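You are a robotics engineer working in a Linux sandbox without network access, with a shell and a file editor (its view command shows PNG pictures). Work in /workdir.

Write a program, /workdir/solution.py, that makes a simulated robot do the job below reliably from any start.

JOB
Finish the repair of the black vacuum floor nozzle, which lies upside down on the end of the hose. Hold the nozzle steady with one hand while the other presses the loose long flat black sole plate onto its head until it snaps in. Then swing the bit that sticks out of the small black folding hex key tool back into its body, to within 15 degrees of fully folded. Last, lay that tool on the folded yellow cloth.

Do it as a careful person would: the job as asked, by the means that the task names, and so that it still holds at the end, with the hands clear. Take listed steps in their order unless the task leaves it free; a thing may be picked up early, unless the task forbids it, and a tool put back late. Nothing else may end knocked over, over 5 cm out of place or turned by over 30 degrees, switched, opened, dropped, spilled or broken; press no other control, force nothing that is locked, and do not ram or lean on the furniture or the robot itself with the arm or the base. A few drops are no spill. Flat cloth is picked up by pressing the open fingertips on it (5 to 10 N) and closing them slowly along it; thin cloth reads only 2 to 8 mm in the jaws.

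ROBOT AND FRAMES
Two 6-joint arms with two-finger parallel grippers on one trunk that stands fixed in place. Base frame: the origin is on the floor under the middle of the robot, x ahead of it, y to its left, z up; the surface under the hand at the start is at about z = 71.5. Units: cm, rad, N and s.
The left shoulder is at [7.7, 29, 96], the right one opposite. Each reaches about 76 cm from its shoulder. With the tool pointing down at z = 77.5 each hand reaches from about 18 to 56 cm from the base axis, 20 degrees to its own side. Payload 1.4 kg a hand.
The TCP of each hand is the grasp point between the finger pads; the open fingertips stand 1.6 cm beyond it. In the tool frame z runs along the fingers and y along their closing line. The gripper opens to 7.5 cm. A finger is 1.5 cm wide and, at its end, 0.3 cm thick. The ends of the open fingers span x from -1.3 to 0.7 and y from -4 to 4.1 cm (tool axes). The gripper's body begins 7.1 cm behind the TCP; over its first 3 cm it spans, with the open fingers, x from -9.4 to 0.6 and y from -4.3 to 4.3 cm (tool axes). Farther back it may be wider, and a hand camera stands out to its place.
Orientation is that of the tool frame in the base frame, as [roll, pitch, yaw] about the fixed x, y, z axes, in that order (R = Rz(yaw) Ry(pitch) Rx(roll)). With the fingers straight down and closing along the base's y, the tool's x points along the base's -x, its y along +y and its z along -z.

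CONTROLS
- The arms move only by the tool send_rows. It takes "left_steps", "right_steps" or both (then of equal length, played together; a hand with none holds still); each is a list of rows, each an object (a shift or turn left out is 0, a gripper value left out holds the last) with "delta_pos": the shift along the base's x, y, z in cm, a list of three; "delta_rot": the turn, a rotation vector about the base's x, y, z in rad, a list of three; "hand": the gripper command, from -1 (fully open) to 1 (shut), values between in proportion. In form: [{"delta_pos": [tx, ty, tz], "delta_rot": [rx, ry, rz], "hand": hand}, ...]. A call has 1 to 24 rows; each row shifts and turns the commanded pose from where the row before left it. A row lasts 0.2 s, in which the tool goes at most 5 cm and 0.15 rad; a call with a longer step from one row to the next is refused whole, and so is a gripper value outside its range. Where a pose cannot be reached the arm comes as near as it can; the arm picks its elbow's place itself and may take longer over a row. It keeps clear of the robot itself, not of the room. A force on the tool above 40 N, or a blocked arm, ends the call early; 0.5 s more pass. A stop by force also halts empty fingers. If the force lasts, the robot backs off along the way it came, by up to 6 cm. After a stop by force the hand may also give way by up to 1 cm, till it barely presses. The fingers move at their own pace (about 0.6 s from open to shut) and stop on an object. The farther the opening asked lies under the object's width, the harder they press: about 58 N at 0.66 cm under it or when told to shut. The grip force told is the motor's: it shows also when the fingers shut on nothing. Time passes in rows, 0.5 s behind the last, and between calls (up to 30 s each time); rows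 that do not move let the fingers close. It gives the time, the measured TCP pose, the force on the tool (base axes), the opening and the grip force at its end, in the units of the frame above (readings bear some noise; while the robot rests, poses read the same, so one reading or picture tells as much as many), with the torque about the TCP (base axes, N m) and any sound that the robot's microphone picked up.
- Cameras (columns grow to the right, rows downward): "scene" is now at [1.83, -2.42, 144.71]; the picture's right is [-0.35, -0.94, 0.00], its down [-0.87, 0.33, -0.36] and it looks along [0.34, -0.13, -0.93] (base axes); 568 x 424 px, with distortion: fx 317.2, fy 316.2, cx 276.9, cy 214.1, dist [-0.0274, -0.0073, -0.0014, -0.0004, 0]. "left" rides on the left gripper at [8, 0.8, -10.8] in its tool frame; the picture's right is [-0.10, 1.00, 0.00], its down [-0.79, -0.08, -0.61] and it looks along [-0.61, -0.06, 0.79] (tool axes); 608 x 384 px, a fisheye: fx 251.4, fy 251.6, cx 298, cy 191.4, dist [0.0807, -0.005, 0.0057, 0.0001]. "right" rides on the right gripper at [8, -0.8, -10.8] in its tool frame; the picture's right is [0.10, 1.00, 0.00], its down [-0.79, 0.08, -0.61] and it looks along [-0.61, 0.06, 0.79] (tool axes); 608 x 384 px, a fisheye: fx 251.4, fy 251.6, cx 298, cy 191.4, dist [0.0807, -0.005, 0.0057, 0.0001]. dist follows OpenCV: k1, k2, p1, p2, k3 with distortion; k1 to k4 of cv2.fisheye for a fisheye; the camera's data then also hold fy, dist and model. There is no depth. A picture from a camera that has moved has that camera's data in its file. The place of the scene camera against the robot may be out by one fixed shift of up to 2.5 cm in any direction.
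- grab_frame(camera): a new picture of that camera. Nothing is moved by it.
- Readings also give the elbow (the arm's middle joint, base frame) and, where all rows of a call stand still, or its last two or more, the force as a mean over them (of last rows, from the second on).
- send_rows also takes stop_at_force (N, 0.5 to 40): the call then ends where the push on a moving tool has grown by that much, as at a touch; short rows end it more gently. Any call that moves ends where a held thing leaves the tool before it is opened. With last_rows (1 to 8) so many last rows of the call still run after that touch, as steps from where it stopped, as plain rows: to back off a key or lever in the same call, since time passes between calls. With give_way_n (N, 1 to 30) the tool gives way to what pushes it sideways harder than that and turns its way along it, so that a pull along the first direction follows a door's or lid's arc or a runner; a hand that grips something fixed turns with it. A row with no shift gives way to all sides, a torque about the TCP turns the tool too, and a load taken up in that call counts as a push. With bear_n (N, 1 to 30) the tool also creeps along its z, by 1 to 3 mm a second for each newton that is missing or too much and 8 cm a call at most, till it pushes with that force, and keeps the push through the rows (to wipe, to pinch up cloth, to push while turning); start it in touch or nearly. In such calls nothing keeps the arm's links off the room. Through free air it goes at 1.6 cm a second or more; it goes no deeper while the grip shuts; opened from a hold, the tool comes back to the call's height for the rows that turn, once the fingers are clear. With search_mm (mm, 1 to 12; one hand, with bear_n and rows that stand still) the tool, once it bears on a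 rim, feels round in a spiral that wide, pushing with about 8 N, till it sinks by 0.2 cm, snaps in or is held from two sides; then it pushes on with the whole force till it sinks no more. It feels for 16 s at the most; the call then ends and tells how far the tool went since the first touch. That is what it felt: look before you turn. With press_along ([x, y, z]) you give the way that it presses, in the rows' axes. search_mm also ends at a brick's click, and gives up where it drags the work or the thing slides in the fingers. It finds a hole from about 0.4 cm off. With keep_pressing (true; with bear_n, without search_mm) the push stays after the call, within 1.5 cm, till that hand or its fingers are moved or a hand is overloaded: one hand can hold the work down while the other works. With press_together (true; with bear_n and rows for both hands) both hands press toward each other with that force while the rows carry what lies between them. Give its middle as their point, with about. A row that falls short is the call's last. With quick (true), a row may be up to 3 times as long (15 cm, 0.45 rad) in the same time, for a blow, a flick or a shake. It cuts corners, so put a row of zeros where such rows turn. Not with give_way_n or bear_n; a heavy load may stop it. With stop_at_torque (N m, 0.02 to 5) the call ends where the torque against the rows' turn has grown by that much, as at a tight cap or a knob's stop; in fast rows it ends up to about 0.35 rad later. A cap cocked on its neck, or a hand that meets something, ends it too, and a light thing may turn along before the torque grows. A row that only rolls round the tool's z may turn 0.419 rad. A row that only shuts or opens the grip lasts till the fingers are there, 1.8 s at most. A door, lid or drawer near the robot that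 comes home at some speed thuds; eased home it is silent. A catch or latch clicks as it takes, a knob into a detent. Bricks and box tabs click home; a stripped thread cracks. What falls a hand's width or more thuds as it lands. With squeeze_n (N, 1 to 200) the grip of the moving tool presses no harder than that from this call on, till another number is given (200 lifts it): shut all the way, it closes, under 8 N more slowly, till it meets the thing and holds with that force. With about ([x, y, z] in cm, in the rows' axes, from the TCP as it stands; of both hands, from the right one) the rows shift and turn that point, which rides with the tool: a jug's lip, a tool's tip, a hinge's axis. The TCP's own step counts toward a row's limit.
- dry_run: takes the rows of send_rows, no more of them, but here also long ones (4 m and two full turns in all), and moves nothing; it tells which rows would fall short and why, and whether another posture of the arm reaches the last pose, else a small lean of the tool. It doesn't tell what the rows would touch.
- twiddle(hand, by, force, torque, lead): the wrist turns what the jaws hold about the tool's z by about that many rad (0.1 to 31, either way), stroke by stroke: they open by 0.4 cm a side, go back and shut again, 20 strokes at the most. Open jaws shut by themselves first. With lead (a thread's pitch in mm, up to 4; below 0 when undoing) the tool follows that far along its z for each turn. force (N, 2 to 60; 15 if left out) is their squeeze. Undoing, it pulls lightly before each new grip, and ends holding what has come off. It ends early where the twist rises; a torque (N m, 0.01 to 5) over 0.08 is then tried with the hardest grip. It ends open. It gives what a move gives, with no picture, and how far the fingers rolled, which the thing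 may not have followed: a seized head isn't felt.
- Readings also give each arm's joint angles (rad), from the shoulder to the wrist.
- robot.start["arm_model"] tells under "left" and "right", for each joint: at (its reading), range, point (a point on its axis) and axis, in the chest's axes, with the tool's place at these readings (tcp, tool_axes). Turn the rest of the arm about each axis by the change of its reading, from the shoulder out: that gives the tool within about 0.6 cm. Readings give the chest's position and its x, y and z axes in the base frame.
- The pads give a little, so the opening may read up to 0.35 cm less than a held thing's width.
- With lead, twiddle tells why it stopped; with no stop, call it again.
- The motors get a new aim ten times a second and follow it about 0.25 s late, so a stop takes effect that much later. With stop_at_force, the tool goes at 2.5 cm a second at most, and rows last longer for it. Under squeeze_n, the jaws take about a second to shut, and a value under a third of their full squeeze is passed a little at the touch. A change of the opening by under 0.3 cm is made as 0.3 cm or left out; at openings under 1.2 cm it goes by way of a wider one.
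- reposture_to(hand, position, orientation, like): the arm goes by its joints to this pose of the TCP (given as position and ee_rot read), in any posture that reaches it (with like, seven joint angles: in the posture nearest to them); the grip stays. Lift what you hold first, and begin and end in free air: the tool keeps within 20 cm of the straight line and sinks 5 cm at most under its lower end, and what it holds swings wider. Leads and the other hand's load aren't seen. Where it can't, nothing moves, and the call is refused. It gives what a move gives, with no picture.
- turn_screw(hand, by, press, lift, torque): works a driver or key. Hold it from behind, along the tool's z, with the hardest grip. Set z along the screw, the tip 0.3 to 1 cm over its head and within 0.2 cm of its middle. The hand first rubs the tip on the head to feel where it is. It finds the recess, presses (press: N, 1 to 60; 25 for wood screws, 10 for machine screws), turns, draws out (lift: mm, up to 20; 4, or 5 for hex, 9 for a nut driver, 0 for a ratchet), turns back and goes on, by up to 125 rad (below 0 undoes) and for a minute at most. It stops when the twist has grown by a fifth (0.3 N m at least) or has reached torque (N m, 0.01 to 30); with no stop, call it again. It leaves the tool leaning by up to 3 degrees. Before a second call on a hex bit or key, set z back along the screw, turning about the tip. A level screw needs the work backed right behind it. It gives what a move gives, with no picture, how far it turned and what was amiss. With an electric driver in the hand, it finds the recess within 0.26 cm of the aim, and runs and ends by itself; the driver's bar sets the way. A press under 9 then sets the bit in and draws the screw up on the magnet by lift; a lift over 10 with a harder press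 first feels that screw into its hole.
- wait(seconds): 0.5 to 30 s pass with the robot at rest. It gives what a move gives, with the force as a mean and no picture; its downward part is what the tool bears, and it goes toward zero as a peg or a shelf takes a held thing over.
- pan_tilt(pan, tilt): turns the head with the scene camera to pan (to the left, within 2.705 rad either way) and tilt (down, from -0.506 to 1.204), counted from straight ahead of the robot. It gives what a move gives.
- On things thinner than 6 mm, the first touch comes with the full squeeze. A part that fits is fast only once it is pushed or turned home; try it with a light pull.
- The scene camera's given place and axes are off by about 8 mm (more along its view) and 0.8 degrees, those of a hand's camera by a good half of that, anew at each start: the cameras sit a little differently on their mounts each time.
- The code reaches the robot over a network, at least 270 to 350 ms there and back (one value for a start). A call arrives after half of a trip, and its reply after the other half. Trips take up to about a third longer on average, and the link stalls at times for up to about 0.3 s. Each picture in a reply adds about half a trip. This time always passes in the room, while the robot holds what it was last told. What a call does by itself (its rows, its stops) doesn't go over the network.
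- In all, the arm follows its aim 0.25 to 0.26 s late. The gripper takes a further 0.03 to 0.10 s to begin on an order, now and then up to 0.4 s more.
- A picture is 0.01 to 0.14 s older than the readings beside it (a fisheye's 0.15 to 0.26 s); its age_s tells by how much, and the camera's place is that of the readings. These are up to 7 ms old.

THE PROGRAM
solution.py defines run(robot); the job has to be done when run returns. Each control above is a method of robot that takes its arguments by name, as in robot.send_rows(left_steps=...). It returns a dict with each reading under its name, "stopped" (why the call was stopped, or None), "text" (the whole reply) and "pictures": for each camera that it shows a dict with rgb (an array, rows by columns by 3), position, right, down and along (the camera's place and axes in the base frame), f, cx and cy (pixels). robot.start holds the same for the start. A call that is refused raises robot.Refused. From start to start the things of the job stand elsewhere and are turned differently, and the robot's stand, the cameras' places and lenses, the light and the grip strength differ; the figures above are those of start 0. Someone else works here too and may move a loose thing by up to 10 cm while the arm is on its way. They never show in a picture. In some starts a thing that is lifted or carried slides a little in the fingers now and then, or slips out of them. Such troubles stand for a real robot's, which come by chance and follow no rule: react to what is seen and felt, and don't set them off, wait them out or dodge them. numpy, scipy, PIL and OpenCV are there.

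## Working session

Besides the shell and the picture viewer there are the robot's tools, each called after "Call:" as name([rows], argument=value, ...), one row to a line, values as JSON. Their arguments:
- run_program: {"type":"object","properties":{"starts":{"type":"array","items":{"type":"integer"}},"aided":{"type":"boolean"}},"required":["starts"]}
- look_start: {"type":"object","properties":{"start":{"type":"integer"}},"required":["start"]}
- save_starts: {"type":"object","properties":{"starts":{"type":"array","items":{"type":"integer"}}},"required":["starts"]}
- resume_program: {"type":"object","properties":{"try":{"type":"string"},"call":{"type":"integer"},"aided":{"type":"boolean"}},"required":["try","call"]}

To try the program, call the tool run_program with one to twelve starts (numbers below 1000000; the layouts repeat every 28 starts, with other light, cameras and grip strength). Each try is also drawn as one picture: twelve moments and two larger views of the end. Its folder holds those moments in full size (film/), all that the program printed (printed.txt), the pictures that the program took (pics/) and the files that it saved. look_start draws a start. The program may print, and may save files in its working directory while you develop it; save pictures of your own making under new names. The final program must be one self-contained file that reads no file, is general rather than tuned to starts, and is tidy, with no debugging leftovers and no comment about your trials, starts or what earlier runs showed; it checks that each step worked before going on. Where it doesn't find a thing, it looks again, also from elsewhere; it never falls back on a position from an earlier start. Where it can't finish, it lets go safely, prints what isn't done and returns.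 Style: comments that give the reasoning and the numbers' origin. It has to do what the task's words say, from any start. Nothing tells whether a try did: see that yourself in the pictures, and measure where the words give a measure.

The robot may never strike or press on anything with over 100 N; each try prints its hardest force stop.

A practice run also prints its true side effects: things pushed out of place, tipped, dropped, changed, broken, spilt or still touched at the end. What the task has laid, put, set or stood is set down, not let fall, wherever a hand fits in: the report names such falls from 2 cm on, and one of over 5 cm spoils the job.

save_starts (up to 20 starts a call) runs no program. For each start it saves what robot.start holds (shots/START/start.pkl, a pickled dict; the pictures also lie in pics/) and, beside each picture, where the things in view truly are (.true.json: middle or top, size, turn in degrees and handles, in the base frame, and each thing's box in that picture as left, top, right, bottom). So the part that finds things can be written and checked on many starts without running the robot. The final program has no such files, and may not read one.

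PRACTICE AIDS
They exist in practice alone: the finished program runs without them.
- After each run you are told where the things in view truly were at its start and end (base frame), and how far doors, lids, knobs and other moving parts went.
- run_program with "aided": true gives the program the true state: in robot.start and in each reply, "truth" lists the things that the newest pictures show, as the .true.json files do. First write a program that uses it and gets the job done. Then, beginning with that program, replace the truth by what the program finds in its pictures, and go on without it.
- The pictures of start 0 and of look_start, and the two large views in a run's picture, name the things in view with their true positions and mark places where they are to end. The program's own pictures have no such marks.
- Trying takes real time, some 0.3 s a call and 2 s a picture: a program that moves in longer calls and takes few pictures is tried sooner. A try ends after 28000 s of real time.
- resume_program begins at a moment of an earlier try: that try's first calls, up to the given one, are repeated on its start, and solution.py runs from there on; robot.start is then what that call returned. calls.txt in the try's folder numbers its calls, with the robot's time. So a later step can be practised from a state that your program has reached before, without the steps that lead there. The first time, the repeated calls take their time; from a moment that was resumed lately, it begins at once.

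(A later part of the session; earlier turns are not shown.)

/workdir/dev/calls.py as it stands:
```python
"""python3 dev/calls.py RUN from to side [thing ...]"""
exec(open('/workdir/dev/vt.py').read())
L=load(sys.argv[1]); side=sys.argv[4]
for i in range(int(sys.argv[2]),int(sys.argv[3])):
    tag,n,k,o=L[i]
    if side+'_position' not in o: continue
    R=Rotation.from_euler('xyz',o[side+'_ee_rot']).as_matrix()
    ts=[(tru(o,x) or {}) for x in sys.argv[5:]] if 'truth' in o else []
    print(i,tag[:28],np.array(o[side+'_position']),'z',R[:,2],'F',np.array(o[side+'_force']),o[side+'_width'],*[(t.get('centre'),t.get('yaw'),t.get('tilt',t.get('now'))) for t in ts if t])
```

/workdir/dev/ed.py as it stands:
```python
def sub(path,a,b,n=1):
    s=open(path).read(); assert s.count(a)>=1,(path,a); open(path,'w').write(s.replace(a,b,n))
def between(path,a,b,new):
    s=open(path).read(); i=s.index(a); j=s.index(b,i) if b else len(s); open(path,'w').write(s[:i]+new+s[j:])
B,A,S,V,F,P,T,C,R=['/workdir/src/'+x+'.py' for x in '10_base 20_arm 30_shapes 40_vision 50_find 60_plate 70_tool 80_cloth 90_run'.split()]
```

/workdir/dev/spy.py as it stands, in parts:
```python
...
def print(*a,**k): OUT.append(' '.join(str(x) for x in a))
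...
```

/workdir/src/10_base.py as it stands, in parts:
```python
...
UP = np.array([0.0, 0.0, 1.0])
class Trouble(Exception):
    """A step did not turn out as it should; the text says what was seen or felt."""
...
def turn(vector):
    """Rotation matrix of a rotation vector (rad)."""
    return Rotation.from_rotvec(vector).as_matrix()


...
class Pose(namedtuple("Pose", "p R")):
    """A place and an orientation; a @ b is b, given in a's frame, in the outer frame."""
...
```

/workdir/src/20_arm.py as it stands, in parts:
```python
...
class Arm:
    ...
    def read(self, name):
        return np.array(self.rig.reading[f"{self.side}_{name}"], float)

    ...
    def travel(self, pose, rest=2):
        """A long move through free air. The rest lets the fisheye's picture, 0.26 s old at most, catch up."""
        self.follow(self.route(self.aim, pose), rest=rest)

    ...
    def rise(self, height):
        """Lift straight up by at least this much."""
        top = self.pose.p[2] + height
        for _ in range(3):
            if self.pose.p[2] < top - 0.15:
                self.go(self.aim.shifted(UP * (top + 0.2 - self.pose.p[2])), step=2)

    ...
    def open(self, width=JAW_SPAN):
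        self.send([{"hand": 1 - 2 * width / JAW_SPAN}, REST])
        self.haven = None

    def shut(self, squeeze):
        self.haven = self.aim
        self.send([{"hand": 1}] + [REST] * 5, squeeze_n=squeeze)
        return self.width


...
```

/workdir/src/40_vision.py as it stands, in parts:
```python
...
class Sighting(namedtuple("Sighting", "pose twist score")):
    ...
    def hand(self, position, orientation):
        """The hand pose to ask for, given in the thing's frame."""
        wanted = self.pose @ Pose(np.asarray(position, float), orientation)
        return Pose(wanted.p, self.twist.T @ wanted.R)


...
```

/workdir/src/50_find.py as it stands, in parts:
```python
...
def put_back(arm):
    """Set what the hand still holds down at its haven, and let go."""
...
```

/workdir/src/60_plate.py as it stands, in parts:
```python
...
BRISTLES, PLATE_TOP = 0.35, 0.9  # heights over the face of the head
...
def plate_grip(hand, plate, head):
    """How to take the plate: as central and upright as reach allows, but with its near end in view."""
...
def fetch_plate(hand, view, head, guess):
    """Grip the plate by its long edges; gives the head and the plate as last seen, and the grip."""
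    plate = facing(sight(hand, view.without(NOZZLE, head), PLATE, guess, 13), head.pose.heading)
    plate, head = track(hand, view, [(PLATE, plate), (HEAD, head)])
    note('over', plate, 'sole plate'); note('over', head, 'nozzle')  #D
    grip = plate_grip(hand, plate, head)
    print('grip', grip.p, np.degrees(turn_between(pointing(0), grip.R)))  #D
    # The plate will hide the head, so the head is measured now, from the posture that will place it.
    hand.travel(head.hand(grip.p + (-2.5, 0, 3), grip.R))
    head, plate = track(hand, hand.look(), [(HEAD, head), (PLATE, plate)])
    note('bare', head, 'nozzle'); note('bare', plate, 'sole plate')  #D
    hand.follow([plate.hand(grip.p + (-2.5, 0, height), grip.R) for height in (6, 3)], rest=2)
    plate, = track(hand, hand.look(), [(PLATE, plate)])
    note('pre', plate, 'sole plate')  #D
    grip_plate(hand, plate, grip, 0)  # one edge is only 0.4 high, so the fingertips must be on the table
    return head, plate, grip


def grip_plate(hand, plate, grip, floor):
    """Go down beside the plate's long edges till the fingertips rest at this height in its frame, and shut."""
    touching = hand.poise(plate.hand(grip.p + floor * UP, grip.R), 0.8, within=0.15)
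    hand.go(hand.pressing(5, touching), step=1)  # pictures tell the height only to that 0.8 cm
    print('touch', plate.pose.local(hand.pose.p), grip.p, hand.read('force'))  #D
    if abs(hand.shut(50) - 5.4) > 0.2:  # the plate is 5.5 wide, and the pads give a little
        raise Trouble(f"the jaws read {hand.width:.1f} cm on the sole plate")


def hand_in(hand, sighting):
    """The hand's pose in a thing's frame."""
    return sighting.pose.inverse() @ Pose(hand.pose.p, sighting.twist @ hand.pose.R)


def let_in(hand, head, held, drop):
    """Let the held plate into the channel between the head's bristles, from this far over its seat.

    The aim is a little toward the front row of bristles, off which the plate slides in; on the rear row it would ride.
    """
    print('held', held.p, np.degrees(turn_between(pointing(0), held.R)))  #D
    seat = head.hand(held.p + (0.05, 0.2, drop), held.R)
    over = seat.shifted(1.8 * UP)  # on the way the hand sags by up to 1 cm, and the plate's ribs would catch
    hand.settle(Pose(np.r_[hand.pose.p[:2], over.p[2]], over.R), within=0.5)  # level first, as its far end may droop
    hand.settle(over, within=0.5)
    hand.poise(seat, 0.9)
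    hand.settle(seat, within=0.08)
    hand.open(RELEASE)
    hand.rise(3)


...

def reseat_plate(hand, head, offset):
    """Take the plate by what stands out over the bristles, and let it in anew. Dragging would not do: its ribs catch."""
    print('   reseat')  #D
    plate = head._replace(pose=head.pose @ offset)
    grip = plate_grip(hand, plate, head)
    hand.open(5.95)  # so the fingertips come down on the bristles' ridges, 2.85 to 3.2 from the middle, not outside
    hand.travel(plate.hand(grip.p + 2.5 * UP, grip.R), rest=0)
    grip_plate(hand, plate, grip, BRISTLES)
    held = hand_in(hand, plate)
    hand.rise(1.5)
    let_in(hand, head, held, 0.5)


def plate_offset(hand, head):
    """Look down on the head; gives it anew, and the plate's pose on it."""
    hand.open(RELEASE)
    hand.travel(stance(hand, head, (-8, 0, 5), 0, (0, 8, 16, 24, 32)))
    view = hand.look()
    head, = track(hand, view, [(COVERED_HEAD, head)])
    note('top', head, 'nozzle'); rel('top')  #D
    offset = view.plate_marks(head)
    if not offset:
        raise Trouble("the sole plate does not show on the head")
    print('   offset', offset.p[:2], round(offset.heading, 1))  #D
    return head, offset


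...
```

```bash
cd /workdir && sed -n '11,51p' runs/058_start4003/out.txt; python3 dev/calls.py 058_start4003 50 92 left "nozzle sole plate"; grep -c reseat runs/04[01]*/out.txt runs/058*/out.txt
```

```text
42 pre sole plate 0.85 [63.23 14.97 70.87] -56.4 tw [ 2.8 -1.8 -0.1] err [ 0.07  0.24 -0.63] -0.4
touch [-6.38 -0.25  1.89] [-6.   0.   1.6] [-1.5  0.5  3.9]
61 held sole plate 0.77 [60.77 13.07 74.55] -56.6 tw [ 2.5 -1.5 -0.1] err [ 0.12  0.12 -0.55] -0.6
held [-6.32 -0.03  1.8 ] [ -0.22 -27.65   0.22]
76 top nozzle 0.96 [53.76  6.87 74.19] -56.4 tw [ 1.6 -3.6 -0. ] err [-0.19  0.2   0.09] -0.4
76 top TRUE plate in head [ 0.25 -0.17  0.2 ] -0.0
   marks [0.3 1. ] 0.9 [-11.4  -0.3] 0.84
   offset [ 0.35 -0.25] -0.6
   reseat
touch [-6.11 -0.14  2.11] [-6.   0.   1.6] [0.7 0.2 5.4]
snapping the sole plate in: the jaws read 3.0 cm on the sole plate
97 scene nozzle 0.87 [54.66  8.3  73.19] -56.4 tw [ 0. -0.  0.] err [-0.79  1.69 -0.91] -0.5
118 neck nozzle 0.53 [53.6   8.64 74.29] -52.3 tw [-2.1  1.   1.7] err [-1.66  1.    0.19] 3.7
131 top nozzle 0.89 [53.9   6.91 74.09] -57.5 tw [ 1.1 -3.3 -0. ] err [-0.21  0.25 -0.01] -0.2
131 top TRUE plate in head [ 0.33  0.14 -0.2 ] 0.3
   marks [0.1  1.25] 0.9 [-11.45  -0.25] 0.9
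   offset [ 0.3 -0. ] 0.4
   reseat
touch [-6.24 -0.08  2.16] [-6.   0.   1.6] [-2.7  0.4  7.6]
snapping the sole plate in: the jaws read 3.0 cm on the sole plate
155 scene nozzle 0.89 [54.17  8.75 73.79] -57.7 tw [ 0. -0. -0.] err [-1.58  1.33 -0.41] -0.4
176 neck nozzle 0.57 [53.84  8.55 74.53] -54.5 tw [-2.4  0.9  1.4] err [-1.59  0.95  0.33] 2.8
193 top nozzle 0.93 [53.92  7.28 74.14] -57.0 tw [ 1.3 -3.4  0.2] err [-0.25  0.31  0.04] -0.3
193 top TRUE plate in head [ 0.39  0.23 -0.2 ] -0.2
   marks [0.15 1.45] 0.91 [-11.3  -0. ] 0.9
   offset [0.45 0.2 ] 0.1
   reseat
touch [-6.14 -0.21  1.97] [-6.   0.   1.6] [ 0.1 -1.5  5.7]
held [-6.14 -0.23  1.97] [ -0.36 -12.     0.14]
229 top nozzle 0.97 [53.82  7.19 74.19] -57.1 tw [ 1.3 -3.4  0.2] err [-0.1   0.2   0.09] -0.3
229 top TRUE plate in head [0.05 0.08 0.  ] -0.2
   marks [-0.1   1.25] 0.91 [-11.65  -0.25] 0.86
   offset [ 0.1 -0. ] 0.4
   touch at [-15.13  -9.74   0.4 ]
   press [-1.33 -0.45  2.05] [ 1.1  0.2 19.2] 
238 !! ['press_plate', 'fit_plate'] snap None
   bear [-0.63  0.31 -0.71] [-1.77 -0.62  1.55] [-1.2  0.8 27.6] snap
247 top nozzle 0.91 [53.9   7.48 74.12] -56.7 tw [ 1.1 -3.6  0.2] err [-0.29  0.43  0.02] 0.0
247 top TRUE plate in head [ 0.05  0.08 -0.1 ] 0.8
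   marks [-0.2   1.25] 0.91 [-11.7   -0.25] 0.83
   offset [ 0.05 -0.  ] 0.4
50 grip_plate<fetch_plate [59.5  20.15 72.76] z [ 0.2  -0.38 -0.9 ] F [-1.5  0.5  3.9] 7.49 ([63.0, 14.9, 72.0], -135.0, 0)
51 shut<grip_plate [59.7  20.22 72.75] z [ 0.2  -0.38 -0.9 ] F [-1.5  0.4  4.4] 5.47 ([63.0, 14.9, 72.0], -135.0, 0)
52 settle<place_plate [59.67 20.13 72.75] z [ 0.2  -0.38 -0.9 ] F [-3.7  0.   3.9] 5.47 ([63.0, 14.9, 72.0], -135.0, 0)
53 settle<place_plate [59.65 20.1  72.84] z [ 0.2  -0.38 -0.9 ] F [12.8 -1.3 -0.7] 5.47 ([63.0, 14.9, 72.0], -135.0, 0)
54 settle<place_plate [59.57 20.18 72.84] z [ 0.2  -0.39 -0.9 ] F [ 8.  -0.9 -0.9] 5.47 ([62.8, 14.8, 72.0], -135.0, 0)
55 settle<place_plate [59.39 19.93 73.  ] z [ 0.19 -0.4  -0.9 ] F [ 1.2 -0.6 -0.7] 5.47 ([62.6, 14.6, 72.2], -135.0, 1)
56 settle<place_plate [59.64 19.93 72.96] z [ 0.2 -0.4 -0.9] F [ 4.4  0.8 -2.4] 5.47 ([62.8, 14.6, 72.2], -135.0, 1)
57 settle<place_plate [59.97 19.86 73.35] z [ 0.21 -0.39 -0.9 ] F [ 4.4 -0.2 -1.7] 5.47 ([63.1, 14.6, 72.6], -135.0, 1)
58 place_plate<fit_plate [57.58 18.37 73.27] z [ 0.2  -0.39 -0.9 ] F [ 7.7 -0.5 -2.6] 5.47 ([60.8, 13.1, 72.5], -135.0, 1)
59 rise<place_plate [57.36 18.36 75.99] z [ 0.2  -0.39 -0.9 ] F [ 1.3 -0.7 -4. ] 5.47 ([60.6, 13.1, 75.2], -135.0, 1)
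60 rise<place_plate [57.29 18.33 76.38] z [ 0.2  -0.39 -0.9 ] F [ 0.1  0.3 -3. ] 5.47 ([60.6, 13.1, 75.6], -135.0, 1)
62 settle<let_in [57.42 18.46 77.84] z [ 0.19 -0.38 -0.91] F [ 0.1  0.9 -2.7] 5.47 ([60.6, 13.2, 77.0], -135.0, 0)
63 settle<let_in [50.58 11.77 78.53] z [ 0.2  -0.37 -0.91] F [ 5.5 -0.7 -2. ] 5.47 ([53.8, 6.3, 77.7], -135.0, 0)
64 settle<let_in [50.48 11.95 78.08] z [ 0.2  -0.37 -0.91] F [ 4.3 -0.7 -1.2] 5.47 ([53.7, 6.4, 77.4], -135.0, 0)
65 settle<poise [50.74 11.84 77.84] z [ 0.22 -0.38 -0.9 ] F [ 1.  -0.2  1.1] 5.47 ([54.0, 6.2, 77.3], -135.0, 1)
66 settle<poise [50.23 12.1  76.55] z [ 0.19 -0.37 -0.91] F [-3.7  0.9 -0.8] 5.47 ([53.4, 6.5, 75.8], -135.0, 1)
67 settle<poise [50.4  12.01 76.78] z [ 0.19 -0.37 -0.91] F [-3.8  1.6 -0.4] 5.47 ([53.6, 6.4, 76.0], -135.0, 1)
68 settle<let_in [50.7  11.93 76.68] z [ 0.2  -0.38 -0.9 ] F [ 4.2 -1.3  0.5] 5.47 ([53.9, 6.3, 76.0], -135.0, 0)
69 settle<let_in [50.36 11.97 76.05] z [ 0.19 -0.37 -0.91] F [-0.8 -0.2  1. ] 5.47 ([53.6, 6.3, 75.3], -135.0, 0)
70 open<let_in [50.5  11.95 76.05] z [ 0.2  -0.38 -0.91] F [ 0.4 -0.7  1.4] 6.27 ([53.6, 6.3, 74.8], -135.0, 7)
71 rise<let_in [49.9  12.14 78.12] z [ 0.17 -0.37 -0.91] F [-3.2  0.3 -1.2] 6.27 ([53.6, 6.3, 74.8], -135.0, 7)
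72 rise<let_in [49.96 12.14 79.04] z [ 0.17 -0.37 -0.91] F [ 0.1 -0.5 -1.8] 6.27 ([53.6, 6.3, 74.8], -135.0, 7)
73 open<plate_offset [49.97 12.14 79.05] z [ 0.17 -0.37 -0.91] F [ 0.7 -0.2 -2.1] 6.27 ([53.6, 6.3, 74.8], -135.0, 7)
75 travel<plate_offset [49.42 13.36 79.08] z [-0.06  0.01 -1.  ] F [-5.7  2.7  1.3] 6.27 ([53.7, 6.3, 74.8], -135.0, 7)
78 open<reseat_plate [49.46 13.34 79.07] z [-0.06  0.01 -1.  ] F [-6.9  3.   0.8] 5.97 ([53.7, 6.3, 74.8], -135.0, 7)
79 travel<reseat_plate [50.41 11.61 77.8 ] z [ 0.05 -0.13 -0.99] F [ 7.4 -3.7 -2. ] 5.97 ([53.7, 6.3, 74.8], -135.0, 7)
80 settle<poise [50.66 11.33 77.59] z [ 0.06 -0.14 -0.99] F [ 2.2 -1.5  1.4] 5.97 ([53.7, 6.3, 74.8], -135.0, 7)
81 settle<poise [50.46 11.49 76.98] z [ 0.06 -0.14 -0.99] F [ 2.4 -1.1  1.1] 5.97 ([53.7, 6.3, 74.8], -135.0, 7)
82 grip_plate<reseat_plate [50.3  11.49 76.3 ] z [ 0.06 -0.14 -0.99] F [0.7 0.2 5.4] 5.97 ([53.7, 6.3, 74.8], -135.0, 7)
83 shut<grip_plate [50.11 11.37 76.19] z [ 0.05 -0.15 -0.99] F [-6.   1.1  5.5] 3.0 ([54.1, 6.5, 74.6], -135.0, 4)
84 put_back<park [50.11 11.37 76.19] z [ 0.05 -0.15 -0.99] F [-5.7  2.3  6.3] 3.0 ([54.1, 6.5, 74.6], -135.0, 4)
85 open<put_back [50.09 11.38 76.05] z [ 0.05 -0.15 -0.99] F [-5.1  1.2  5.1] 3.99 ([54.1, 6.5, 74.5], -135.0, 1)
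86 rise<park [49.19 11.81 80.18] z [ 0.01 -0.13 -0.99] F [-5.9  2.  -2. ] 3.99 ([53.9, 6.4, 74.5], -134.0, 1)
87 rise<park [49.14 11.86 82.58] z [ 0.   -0.13 -0.99] F [-4.6  1.7 -2.8] 3.99 ([53.9, 6.4, 74.5], -134.0, 0)
88 retake_aim<park [49.04 11.86 82.91] z [-0.   -0.13 -0.99] F [ 1.3 -0.6  0.2] 3.99 ([53.9, 6.4, 74.5], -134.0, 0)
89 travel<park [28.4  41.89 95.86] z [ 0.01 -0.   -1.  ] F [5.  1.  1.3] 3.99 ([54.0, 6.4, 74.4], -134.0, 0)
90 put_back<park [28.39 41.89 95.85] z [ 0.01 -0.   -1.  ] F [2.7 1.2 1.1] 3.99 ([54.0, 6.4, 74.4], -134.0, 0)
91 open<put_back [28.39 41.89 95.85] z [ 0.01 -0.   -1.  ] F [2.9 1.2 0.5] 3.99 ([54.0, 6.4, 74.4], -134.0, 0)
runs/040_start13/out.txt:0
runs/040_start18/out.txt:0
runs/040_start19/out.txt:0
runs/040_start2013/out.txt:2
runs/040_start24/out.txt:0
runs/040_start26/out.txt:0
runs/041_start15/out.txt:1
runs/041_start20/out.txt:0
runs/041_start2013/out.txt:0
runs/041_start25/out.txt:0
runs/041_start3001/out.txt:0
runs/041_start3002/out.txt:0
runs/041_start3003/out.txt:0
runs/041_start3004/out.txt:0
runs/058_start4001/out.txt:2
runs/058_start4003/out.txt:3
runs/058_start4006/out.txt:0
runs/058_start4010/out.txt:0
runs/058_start4013/out.txt:0
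runs/058_start4017/out.txt:0
runs/058_start4020/out.txt:0
runs/058_start4022/out.txt:0
```

```bash
cd /workdir && for d in runs/03[56]* runs/04[01]* runs/058*; do echo -n "$(basename $d) "; grep -h "TRUE plate\|offset\|reseat\|jaws read\|^touch" $d/out.txt | sed 's/.*TRUE plate in head/T/; s/   offset/o/; s/   reseat/R/; s/^touch \(\[[^]]*\]\).*/t\1/; s/snapping.*read/FAIL/' | tr -s ' ' | tr '\n' ' ' | cut -c1-260; echo; done
```

```text
035_start12 t[-6.07 0.02 1.9 ] T [ 0.11 -0.19 0.3 ] -0.0 o [ 0.4 -0.13 -0.15] T [ 0.11 -0.19 0.3 ] -0.0 o [ 0.2 -0.08 -0.1 ] T [-0.03 -0.22 0.3 ] -0.0 o [ 0.1 -0.08 -0.15] T [ 0. 0. -0.1] -0.0 o [-0.05 0.02 0.05] 

035_start17 t[-8.13 -0.23 1.79] T [-0.03 0.14 0. ] 1.0 o [-0.05 -0.08 0.05] 

035_start4 t[-6.07 -0.13 1.88] T [-0.08 0.06 0. ] -0.8 o [ 0. 0.02 -0. ] T [-0.03 0.14 -0.1 ] -0.8 o [ 0. 0.02 -0. ] 

035_start6 t[-6.06 -0.1 1.85] T [-0.22 0.03 0. ] -0.2 o [-0.05 -0.08 -0.1 ] T [ 0.05 0.08 -0.1 ] -0.2 o [ 0.1 -0.03 -0.05] 

035_start7 t[-6.33 -0.38 1.74] T [ 0.14 -0.33 0.2 ] -0.0 o [ 0.1 -0.23 -0.3 ] T [ 0.17 -0.11 0. ] -0.0 o [ 0.15 -0.18 -0.15] T [ 0.06 0.08 -0.1 ] -0.0 o [-0.15 -0.03 0.05] 

035_start8 t[-5.92 -0.01 1.94] T [-0.1 -0.02 0. ] -0.6 o [ 0.05 0.12 -0. ] T [ 0. 0. -0.1] -0.6 o [ 0.1 0.12 -0. ] 

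036_start1010 t[-6.28 -0.05 1.76] t[-6.21 0.02 1.98] T [0. 0. 0.] 0.2 o [ 0.15 -0.18 -0.1 ] T [ 0. 0. -0.1] 0.2 o [ 0.05 -0.08 -0. ] 

036_start1013 t[-6.51 -0.57 1.88] T [-0.14 -0.39 0.2 ] -0.0 o [ 0. -0.28 -0.4 ] T [-0.03 0.14 0. ] -0.0 o [-0.05 -0.03 -0. ] T [-0.03 0.14 -0.1 ] -0.0 o [-0.05 -0.03 -0. ] 

036_start1015 t[-5.97 -0.06 1.85] T [-0.03 -0.22 0.3 ] -0.0 o [ 0.1 -0.13 -0.2 ] T [ 0. 0. -0.1] -0.0 o [-0.05 -0.08 -0. ] 

036_start1018 t[-5.93 -0.11 1.91] T [-0.28 -0.05 0. ] -0.0 o [-0.15 -0.08 -0.15] T [-0.78 -0.08 -0.2 ] -0.0 o [-0.6 -0.18 -0.2 ] T [-0.5 -0.02 -0.2 ] -0.0 o [-0.35 -0.03 -0.1 ] T [-0.56 -0.11 -0.2 ] -0.0 T [-0.47 -0.16 -0.2 ] -0.0 T [-0.42 -0.08 -0.2 ] -0.8 T [-0.5 -0.02 -0

036_start1019 t[-6.03 -0.05 2.05] T [-0.11 -0.16 0.3 ] -0.8 o [ 0. -0.08 -0.15] T [ 0.06 0.08 -0.1 ] 0.2 o [ 0.05 -0.03 -0. ] 

036_start1020 t[-6.05 -0.14 1.86] T [ 0.16 -0.11 0. ] 0.2 o [ 0.05 -0.18 -0.15] T [-0.08 0.06 -0.1 ] 0.2 o [-0.1 -0.03 -0. ] 

036_start1024 t[-5.92 0.01 1.89] T [-0.03 0.14 0. ] 0.5 o [ 0. -0.18 -0.05] T [ 0.06 0.08 -0.1 ] 0.5 o [-0.05 -0.13 -0. ] 

036_start17 t[-8.07 -0.19 1.78] T [0.06 0.08 0. ] 1.0 o [-0.05 -0.03 0.05] T [ 0.06 0.08 -0.1 ] 1.0 o [ 0. -0.08 -0. ] 

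040_start13 t[-6.26 -0.29 2.1 ] T [-0.09 0.05 0. ] 1.1 o [-0.1 -0. ] 0.9 T [ 0.05 0.09 -0.1 ] 1.1 o [-0.05 -0. ] 0.6 

040_start18 t[-6.09 -0.06 1.85] T [0. 0. 0.] 1.0 o [ 0.05 -0. ] 0.9 T [ 0. 0. -0.1] 1.0 o [ 0.05 -0. ] 0.6 

040_start19 t[-6.22 -0.23 1.73] T [-0.03 0.14 0. ] -0.0 o [ 0. -0.] -0.1 T [-0.03 0.14 -0.1 ] -0.0 o [ 0. -0.] -0.1 

040_start2013 t[-6.07 -0.12 1.82] T [-0.11 -0.17 0.2 ] -0.0 o [ 0.15 -0.2 ] 0.1 T [ 0.44 -0.06 -0.2 ] -0.0 o [ 0.35 -0. ] 0.1 R t[-6.36 -0.15 2.08] FAIL 5.8 cm on the sole plate T [ 0.4 0.21 -0.3 ] 0.4 o [0.35 0.1 ] 0.1 R t[-6.08 -0.13 2.15] T [ 0.06 0.08 -0.1 ] -0.6 o [ 0.

040_start24 t[-6.34 -0.29 1.75] T [0.06 0.08 0. ] -0.0 o [ 0.1 -0. ] 0.1 

040_start26 t[-6.2 -0.11 1.88] T [-0.08 0.06 0. ] -1.0 o [ 0. -0.] -0.6 T [-0.08 0.06 -0.1 ] -1.0 o [ 0. -0.] -0.6 

041_start15 t[-6.04 -0.01 2.21] T [ 0.33 -0.22 0.2 ] -1.0 o [ 0.4 -0.25] -0.8 R t[-6.28 -0.21 1.58] T [0. 0. 0.] 1.0 o [ 0. -0.05] 0.6 T [ 0. 0. -0.1] 1.0 o [-0.15 0.05] 0.9 

041_start20 t[-6.22 -0.07 1.88] t[-6.05 -0.05 2.03] T [-0.08 0.06 0. ] -0.8 o [ 0. -0.] -0.8 T [-0.08 0.06 -0.1 ] -0.8 o [ 0. -0.] -0.6 

041_start2013 t[-6.1 -0.16 1.81] T [0. 0. 0.] 1.0 o [ 0.05 -0. ] 0.6 T [ 0. 0. -0.1] 1.0 o [-0.1 0.05] 0.9 

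041_start25 t[-6.47 -0.25 1.73] T [0.06 0.08 0. ] -0.0 o [ 0. -0.] 0.1 T [ 0. 0. -0.1] -0.0 o [-0.05 -0. ] 0.1 

041_start3001 t[-6.45 -0.34 1.84] T [0. 0. 0.] 1.0 o [ 0. -0.05] 0.4 T [ 0.06 0.08 -0.1 ] 1.0 o [-0.05 -0. ] 0.6 

041_start3002 t[-6.27 -0.18 1.91] T [-0.19 -0.11 0. ] -0.0 o [-0.1 -0.2] 0.1 T [ 0.06 0.08 -0.1 ] -0.0 o [ 0. -0.05] 0.1 

041_start3003 t[-6.04 -0.21 2.21] T [-0.03 0.14 0. ] -0.0 o [ 0.15 -0. ] -0.1 T [-0.03 0.14 -0.1 ] 0.5 o [-0.1 0.05] 0.1 

041_start3004 t[-6.18 -0.01 1.81] T [-0.02 0.1 0. ] -0.6 o [ 0. -0.] -0.6 T [-0.02 0.1 -0.1 ] -0.6 o [ 0. -0.] -0.6 

058_start4001 t[-6.52 -0.55 1.78] T [ 0.25 -0.17 0.2 ] -0.0 o [ 0.45 -0.1 ] -0.1 R t[-6.17 -0.15 2.13] T [-0.08 -0.31 0.2 ] 0.5 o [ 0.05 -0.35] 0.6 R t[-6.52 -0.38 1.41] T [-0.03 0.14 0. ] 0.5 o [0.05 0.05] 0.4 T [ 0. 0. -0.1] 0.5 o [-0.05 0.05] 0.4 

058_start4003 t[-6.38 -0.25 1.89] T [ 0.25 -0.17 0.2 ] -0.0 o [ 0.35 -0.25] -0.6 R t[-6.11 -0.14 2.11] FAIL 3.0 cm on the sole plate T [ 0.33 0.14 -0.2 ] 0.3 o [ 0.3 -0. ] 0.4 R t[-6.24 -0.08 2.16] FAIL 3.0 cm on the sole plate T [ 0.39 0.23 -0.2 ] -0.2 o [0.45 0.2 ] 0.1 R 

058_start4006 t[-6.2 -0.12 1.8 ] T [0.06 0.08 0. ] -0.0 o [ 0.05 -0.05] -0.3 T [ 0. 0. -0.1] -0.0 o [ 0. -0.] -0.1 

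058_start4010 t[-6.39 -0.26 1.63] T [0.06 0.08 0. ] -0.0 o [0. 0.05] 0.4 T [ 0.06 0.08 -0.1 ] -0.0 o [-0.05 -0. ] 0.1 

058_start4013 t[-6.36 -0.45 1.9 ] T [0.14 0.03 0. ] -0.0 o [ 0.25 -0.1 ] 0.1 T [-0.03 0.14 -0.1 ] -0.0 o [ 0.05 -0.05] -0.1 

058_start4017 t[-6.37 -0.35 1.87] T [0. 0. 0.] 0.8 o [-0.05 -0. ] 0.4 T [ 0.05 0.09 -0.1 ] -0.2 o [ 0. -0.] 0.4 

058_start4020 t[-6. -0.16 2.11] T [-0.03 0.14 0. ] -1.0 o [ 0. -0.] -0.6 T [-0.03 0.14 -0.1 ] -0.5 o [ 0. -0.] -0.6 

058_start4022 t[-6.19 -0.1 1.77] T [-0.08 0.06 0. ] -0.0 o [ 0. -0.05] 0.1 T [-0.08 0.06 -0.1 ] -0.0 o [-0.15 -0. ] 0.4 
```

```bash
cd /workdir && python3 - <<'E'
exec(open('dev/ed.py').read())
sub(P,'''    grip_plate(hand, plate, grip, 0)  # one edge is only 0.4 high, so the fingertips must be on the table
''','''    if not grip_plate(hand, plate, grip, 0):  # one edge is only 0.4 high, so the fingertips must be on the table
        raise Trouble(f"the jaws read {hand.width:.1f} cm on the sole plate")
''',1)
sub(P,'''in its frame, and shut."""''','''in its frame; True if they grip it."""''',1)
sub(P,'''    if abs(hand.shut(50) - 5.4) > 0.2:  # the plate is 5.5 wide, and the pads give a little
        raise Trouble(f"the jaws read {hand.width:.1f} cm on the sole plate")
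''','''    return abs(hand.shut(50) - 5.4) < 0.2  # the plate is 5.5 wide, and the pads give a little
''',1)
sub(P,"(0.05, 0.2, drop)","(0.03, 0.3, drop)",1)
between(P,'def reseat_plate','def plate_offset','''def reseat_plate(hand, head, offset):
    """Take the plate by what stands out over the bristles, and let it in anew. Dragging would not do: its ribs catch.

    The front edge is the low one. So the hand leans till that fingertip is the first to land, on the bristles' ridge:
    midway between the plate's edge, 2.75 from the plate's middle, and the ridge's far side, 3.2 from the head's.
    """
    print('   reseat')  #D
    plate = head._replace(pose=head.pose @ offset)
    grip = plate_grip(hand, plate, head)
    grip = Pose(grip.p - (0, offset.p[1] / 2, 0), turn([np.radians(-3), 0, 0]) @ grip.R)
    hand.open(6.15)
    hand.travel(plate.hand(grip.p + 2.5 * UP, grip.R), rest=0)
    if grip_plate(hand, plate, grip, BRISTLES + 0.15):
        held = hand_in(hand, plate)
        hand.rise(1.5)
        let_in(hand, head, held, 0.5)
    else:
        print('   missed', hand.width)  #D
        put_back(hand)
        hand.rise(3)


''')
E
sed -n '/scene cloth/,$p' runs/058_start4013/out.txt;  sed -n '/scene cloth/,$p' runs/058_start4017/out.txt
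```

```text
140 scene cloth 0.92 [ 39.5 -24.   73.5] 50.0 tw [0. 0. 0.] err [ 0.07 -0.07  0.  ] 5.0
142 scene hex key tool 0.91 [ 59.96 -17.51  72.09] 78.1 tw [-0. -0. -0.] err [-0.26 -0.82 -0.51] -0.9
148 tool hex key tool 0.76 [ 59.59 -16.43  72.18] 77.7 tw [-0.6 -3.1  0.3] err [ 0.74 -0.26 -0.42] -1.3
   bit [0.35 0.01] (np.True_, np.True_) False
laying the tool on the cloth: the bit sticks out again
154 scene hex key tool 0.89 [ 59.95 -17.52  72.08] 78.1 tw [-0. -0. -0.] err [-0.27 -0.82 -0.52] -0.9
160 tool hex key tool 0.77 [ 59.58 -16.43  72.2 ] 77.1 tw [-0.3 -3.6  0.1] err [ 0.73 -0.24 -0.4 ] -1.9
   bit [0.29 0.01] (np.True_, np.True_) False
   spot [ 46.58 -11.43  72.2 ] -65 4.758914470672607 15.526414543390274 44.61170373587034 21
167 near hex key tool 0.75 [ 59.21 -16.75  72.4 ] 78.2 tw [-1.5 -5.   0.1] err [ 0.34  0.06 -0.2 ] -0.8
   felt [-0.31  0.27  0.06] [-1.3  0.2  5.8]
   hold 0.58 0.63 145 310 25
   hold 0.57 0.58 144 318 26
186 setdown TRUE bit 177.8 ([46.5, -11.8, 72.9], -155.0, 8)
193 tool hex key tool 0.75 [ 47.23 -11.88  72.32] 111.7 tw [-3.9 -1.2 -0. ] err [ 0.11  0.76 -0.28] -3.3
   bit [-0.    0.54] (np.True_, np.True_) False
   spot [45.23 -9.88 72.32] -63 4.884845781326295 15.937948608398438 44.07584386671632 15
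204 near hex key tool 0.71 [ 46.73 -12.27  72.88] -65.8 tw [ 2.9 -1.  -0.2] err [0.25 0.14 0.28] -0.8
   felt [-0.06 -0.2   0.12] [-4.1 -2.5  8.1]
   hold 0.44 0.51 148 315 24
   hold 0.46 0.47 149 315 24
217 high TRUE bit 177.3 ([44.4, -9.9, 79.2], -152.0, 3)
218 pitched TRUE bit 177.3 ([44.4, -8.4, 81.6], -152.0, 83)
222 start TRUE bit 177.3 ([44.3, -8.3, 80.8], -153.0, 85)
   tip [ 0.07 -0.28 -0.24] [5.1 0.2 1.7] [-0.49 -0.76 -2.89]
224 flat TRUE bit 15.9 ([44.8, -9.7, 72.7], -152.0, 4)
228 released TRUE bit 12.4 ([44.8, -9.6, 72.6], -152.0, 1)
232 tool hex key tool 0.76 [45.47 -9.44 72.16] 117.3 tw [-2.9 -0.5  0. ] err [ 0.17  0.67 -0.44] -0.7
   bit [0.02 0.03] (np.True_, np.True_) False
235 near hex key tool 0.63 [45.01 -9.3  72.36] -62.6 tw [2.6 1.4 0. ] err [-0.17  0.33 -0.24] -0.6
   bridge [-0.3  -0.08  0.28] [-1.4 -0.6  9.8]
245 fingertip TRUE bit 12.4 ([44.8, -9.6, 72.6], -152.0, 1)
251 scene cloth 0.92 [ 39.5 -24.   73.5] 50.0 tw [0. 0. 0.] err [ 0.07 -0.07  0.  ] 5.0
253 scene hex key tool 0.92 [45.21 -9.77 72.42] 118.3 tw [-0.  0.  0.] err [ 0.34  0.28 -0.18] 0.3
259 tool hex key tool 0.74 [45.27 -9.16 72.22] 117.0 tw [-2.8 -1.5  0.3] err [-0.16  0.62 -0.38] -1.0
   bit [0.03 0.03] (np.True_, np.True_) False
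262 near hex key tool 0.70 [44.9  -9.66 72.81] -62.3 tw [2.1 0.3 0.2] err [0.09 0.06 0.21] -0.3
   felt [-0.04 -0.3   0.04] [-0.8  0.6  6.2]
   hold 0.42 0.4 129 317 24
   hold 0.4 0.38 130 314 24
275 cloth cloth 0.44 [ 39.  -24.5  73.5] 40.0 tw [-0.2 -2.1  0.2] err [ 0.78 -0.07  0.  ] -5.0
278 setdown TRUE bit 12.5 ([38.9, -24.4, 74.3], -78.0, 5)
285 tool hex key tool 0.74 [ 39.24 -24.56  74.88] 10.2 tw [ 0.7 -4.   0.2] err [ 0.3  -0.22  0.28] -1.8
   bit [0.01 0.  ] (np.True_, np.True_) False
Done: the sole plate is snapped in, and the folded tool lies on the cloth.
207 scene cloth 0.93 [ 39.5 -22.   73.5] 50.0 tw [0. 0. 0.] err [-1.34 -1.48  0.  ] 5.0
209 scene hex key tool 0.97 [47.92 -8.36 72.26] 120.8 tw [-0.  0.  0.] err [-0.96  1.62 -0.34] 0.8
215 tool hex key tool 0.82 [46.82 -8.55 73.34] 120.7 tw [5.8 1.3 1. ] err [-1.35  0.57  0.74] 0.7
   bit [0.06 0.06] (np.True_, np.True_) False
218 near hex key tool 0.76 [47.   -9.19 73.32] 119.9 tw [ 4.8 -1.3  1.2] err [-0.7   0.41  0.72] -0.1
   felt [-0.02  0.49  0.01] [-0.8  0.6  1.5]
232 !! ['rise', 'carry_tool'] None stopped in row 3 (right hand): the held thing left the tool; the commanded pose is now the measured one
laying the tool on the cloth: stopped in row 3 (right hand): the held thing left the tool; the commanded pose is now the measured one
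239 scene cloth 0.93 [ 39.5 -22.   73.5] 50.0 tw [0. 0. 0.] err [-1.34 -1.48  0.  ] 5.0
241 scene hex key tool 0.95 [46.13 -9.48 72.27] 123.4 tw [-0.  0.  0.] err [-0.99  1.63 -0.33] 0.4
247 tool hex key tool 0.81 [45.14 -9.47 73.32] 123.2 tw [5.  0.2 1.3] err [-1.53  0.81  0.72] 0.2
   bit [0.03 0.01] (np.True_, np.True_) False
250 near hex key tool 0.73 [ 45.23 -10.27  73.23] 123.1 tw [ 4.6 -2.   1.4] err [-0.82  0.45  0.63] 0.1
   felt [-0.08  0.37 -0.03] [-3.1 -0.3  6.8]
   hold 0.75 0.61 148 315 22
   hold 0.71 0.66 146 313 22
263 cloth cloth 0.50 [ 39.  -23.   73.5] 40.0 tw [2.5 4.4 1.4] err [-0.28 -1.13  0.  ] -5.0
271 setdown TRUE bit 12.3 ([40.0, -23.3, 73.9], 104.0, 5)
laying the tool on the cloth: right hand out of reach, approached as far as the arm can: row 1 (row 1: the arm can't take that pose from this posture; short by 0.0 cm and 0.105 rad)
parking the right hand: right hand out of reach, approached as far as the arm can: row 1 (row 1: the arm can't take that pose from this posture; short by 0.0 cm and 0.105 rad)
275 !! ['put_back', 'park'] None stopped in row 3 (right hand): the force on the tool passed its limit at 40 N (the readings are from after the stop); the commanded pose is now the measured one
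parking the right hand: stopped in row 3 (right hand): the force on the tool passed its limit at 40 N (the readings are from after the stop); the commanded pose is now the measured one
283 scene cloth 0.75 [ 39.5 -21.5  73.5] 40.0 tw [0. 0. 0.] err [-1.03 -1.5   0.  ] -4.0
285 scene hex key tool 0.90 [ 41.96 -21.89  72.67] 14.1 tw [0. 0. 0.] err [-1.76 -0.22 -1.93] 1.1
291 tool hex key tool 0.74 [ 40.45 -21.64  76.01] 14.2 tw [-0.6  2.8  1.9] err [-0.34 -0.81  1.41] 1.2
   bit [-0.03  0.02] (np.True_, np.True_) False
Done: the sole plate is snapped in, and the folded tool lies on the cloth.
```

```bash
cd /workdir; ls; wc -l src/*.py; ls runs | tail -20; cat dev/final.sh dev/mk2.sh dev/nolid.py
```

```text
__pycache__
dev
pics
runs
shots
solution.py
src
start0
tab.py
view
   89 src/10_base.py
  209 src/20_arm.py
   61 src/30_shapes.py
  335 src/40_vision.py
  117 src/50_find.py
  229 src/60_plate.py
  238 src/70_tool.py
   42 src/80_cloth.py
   42 src/90_run.py
 1362 total
048_start19
048_start25
048_start4
049_start9
050_start9
051_start9
052_start9
053_start9
054_start9
055_start9
056_start9
057_start9
058_start4001
058_start4003
058_start4006
058_start4010
058_start4013
058_start4017
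058_start4020
058_start4022
#!/bin/bash
cd /workdir; cat src/*.py | grep -v '#D$' > solution.py; python3 -c "import ast;ast.parse(open('solution.py').read())"; wc -l solution.py
#!/bin/bash
cd /workdir; cat src/*.py "$@" > solution.py

_has_slid=View.has_slid
def _hs(s,e,p):
    try: _has_slid(s,e,p)
    except Exception as x: print('slid err',x)
    NOTES.append((len(LOG),'hold','hex key tool',(p,np.eye(3)),np.eye(3),0)); return False
View.has_slid=_hs
```

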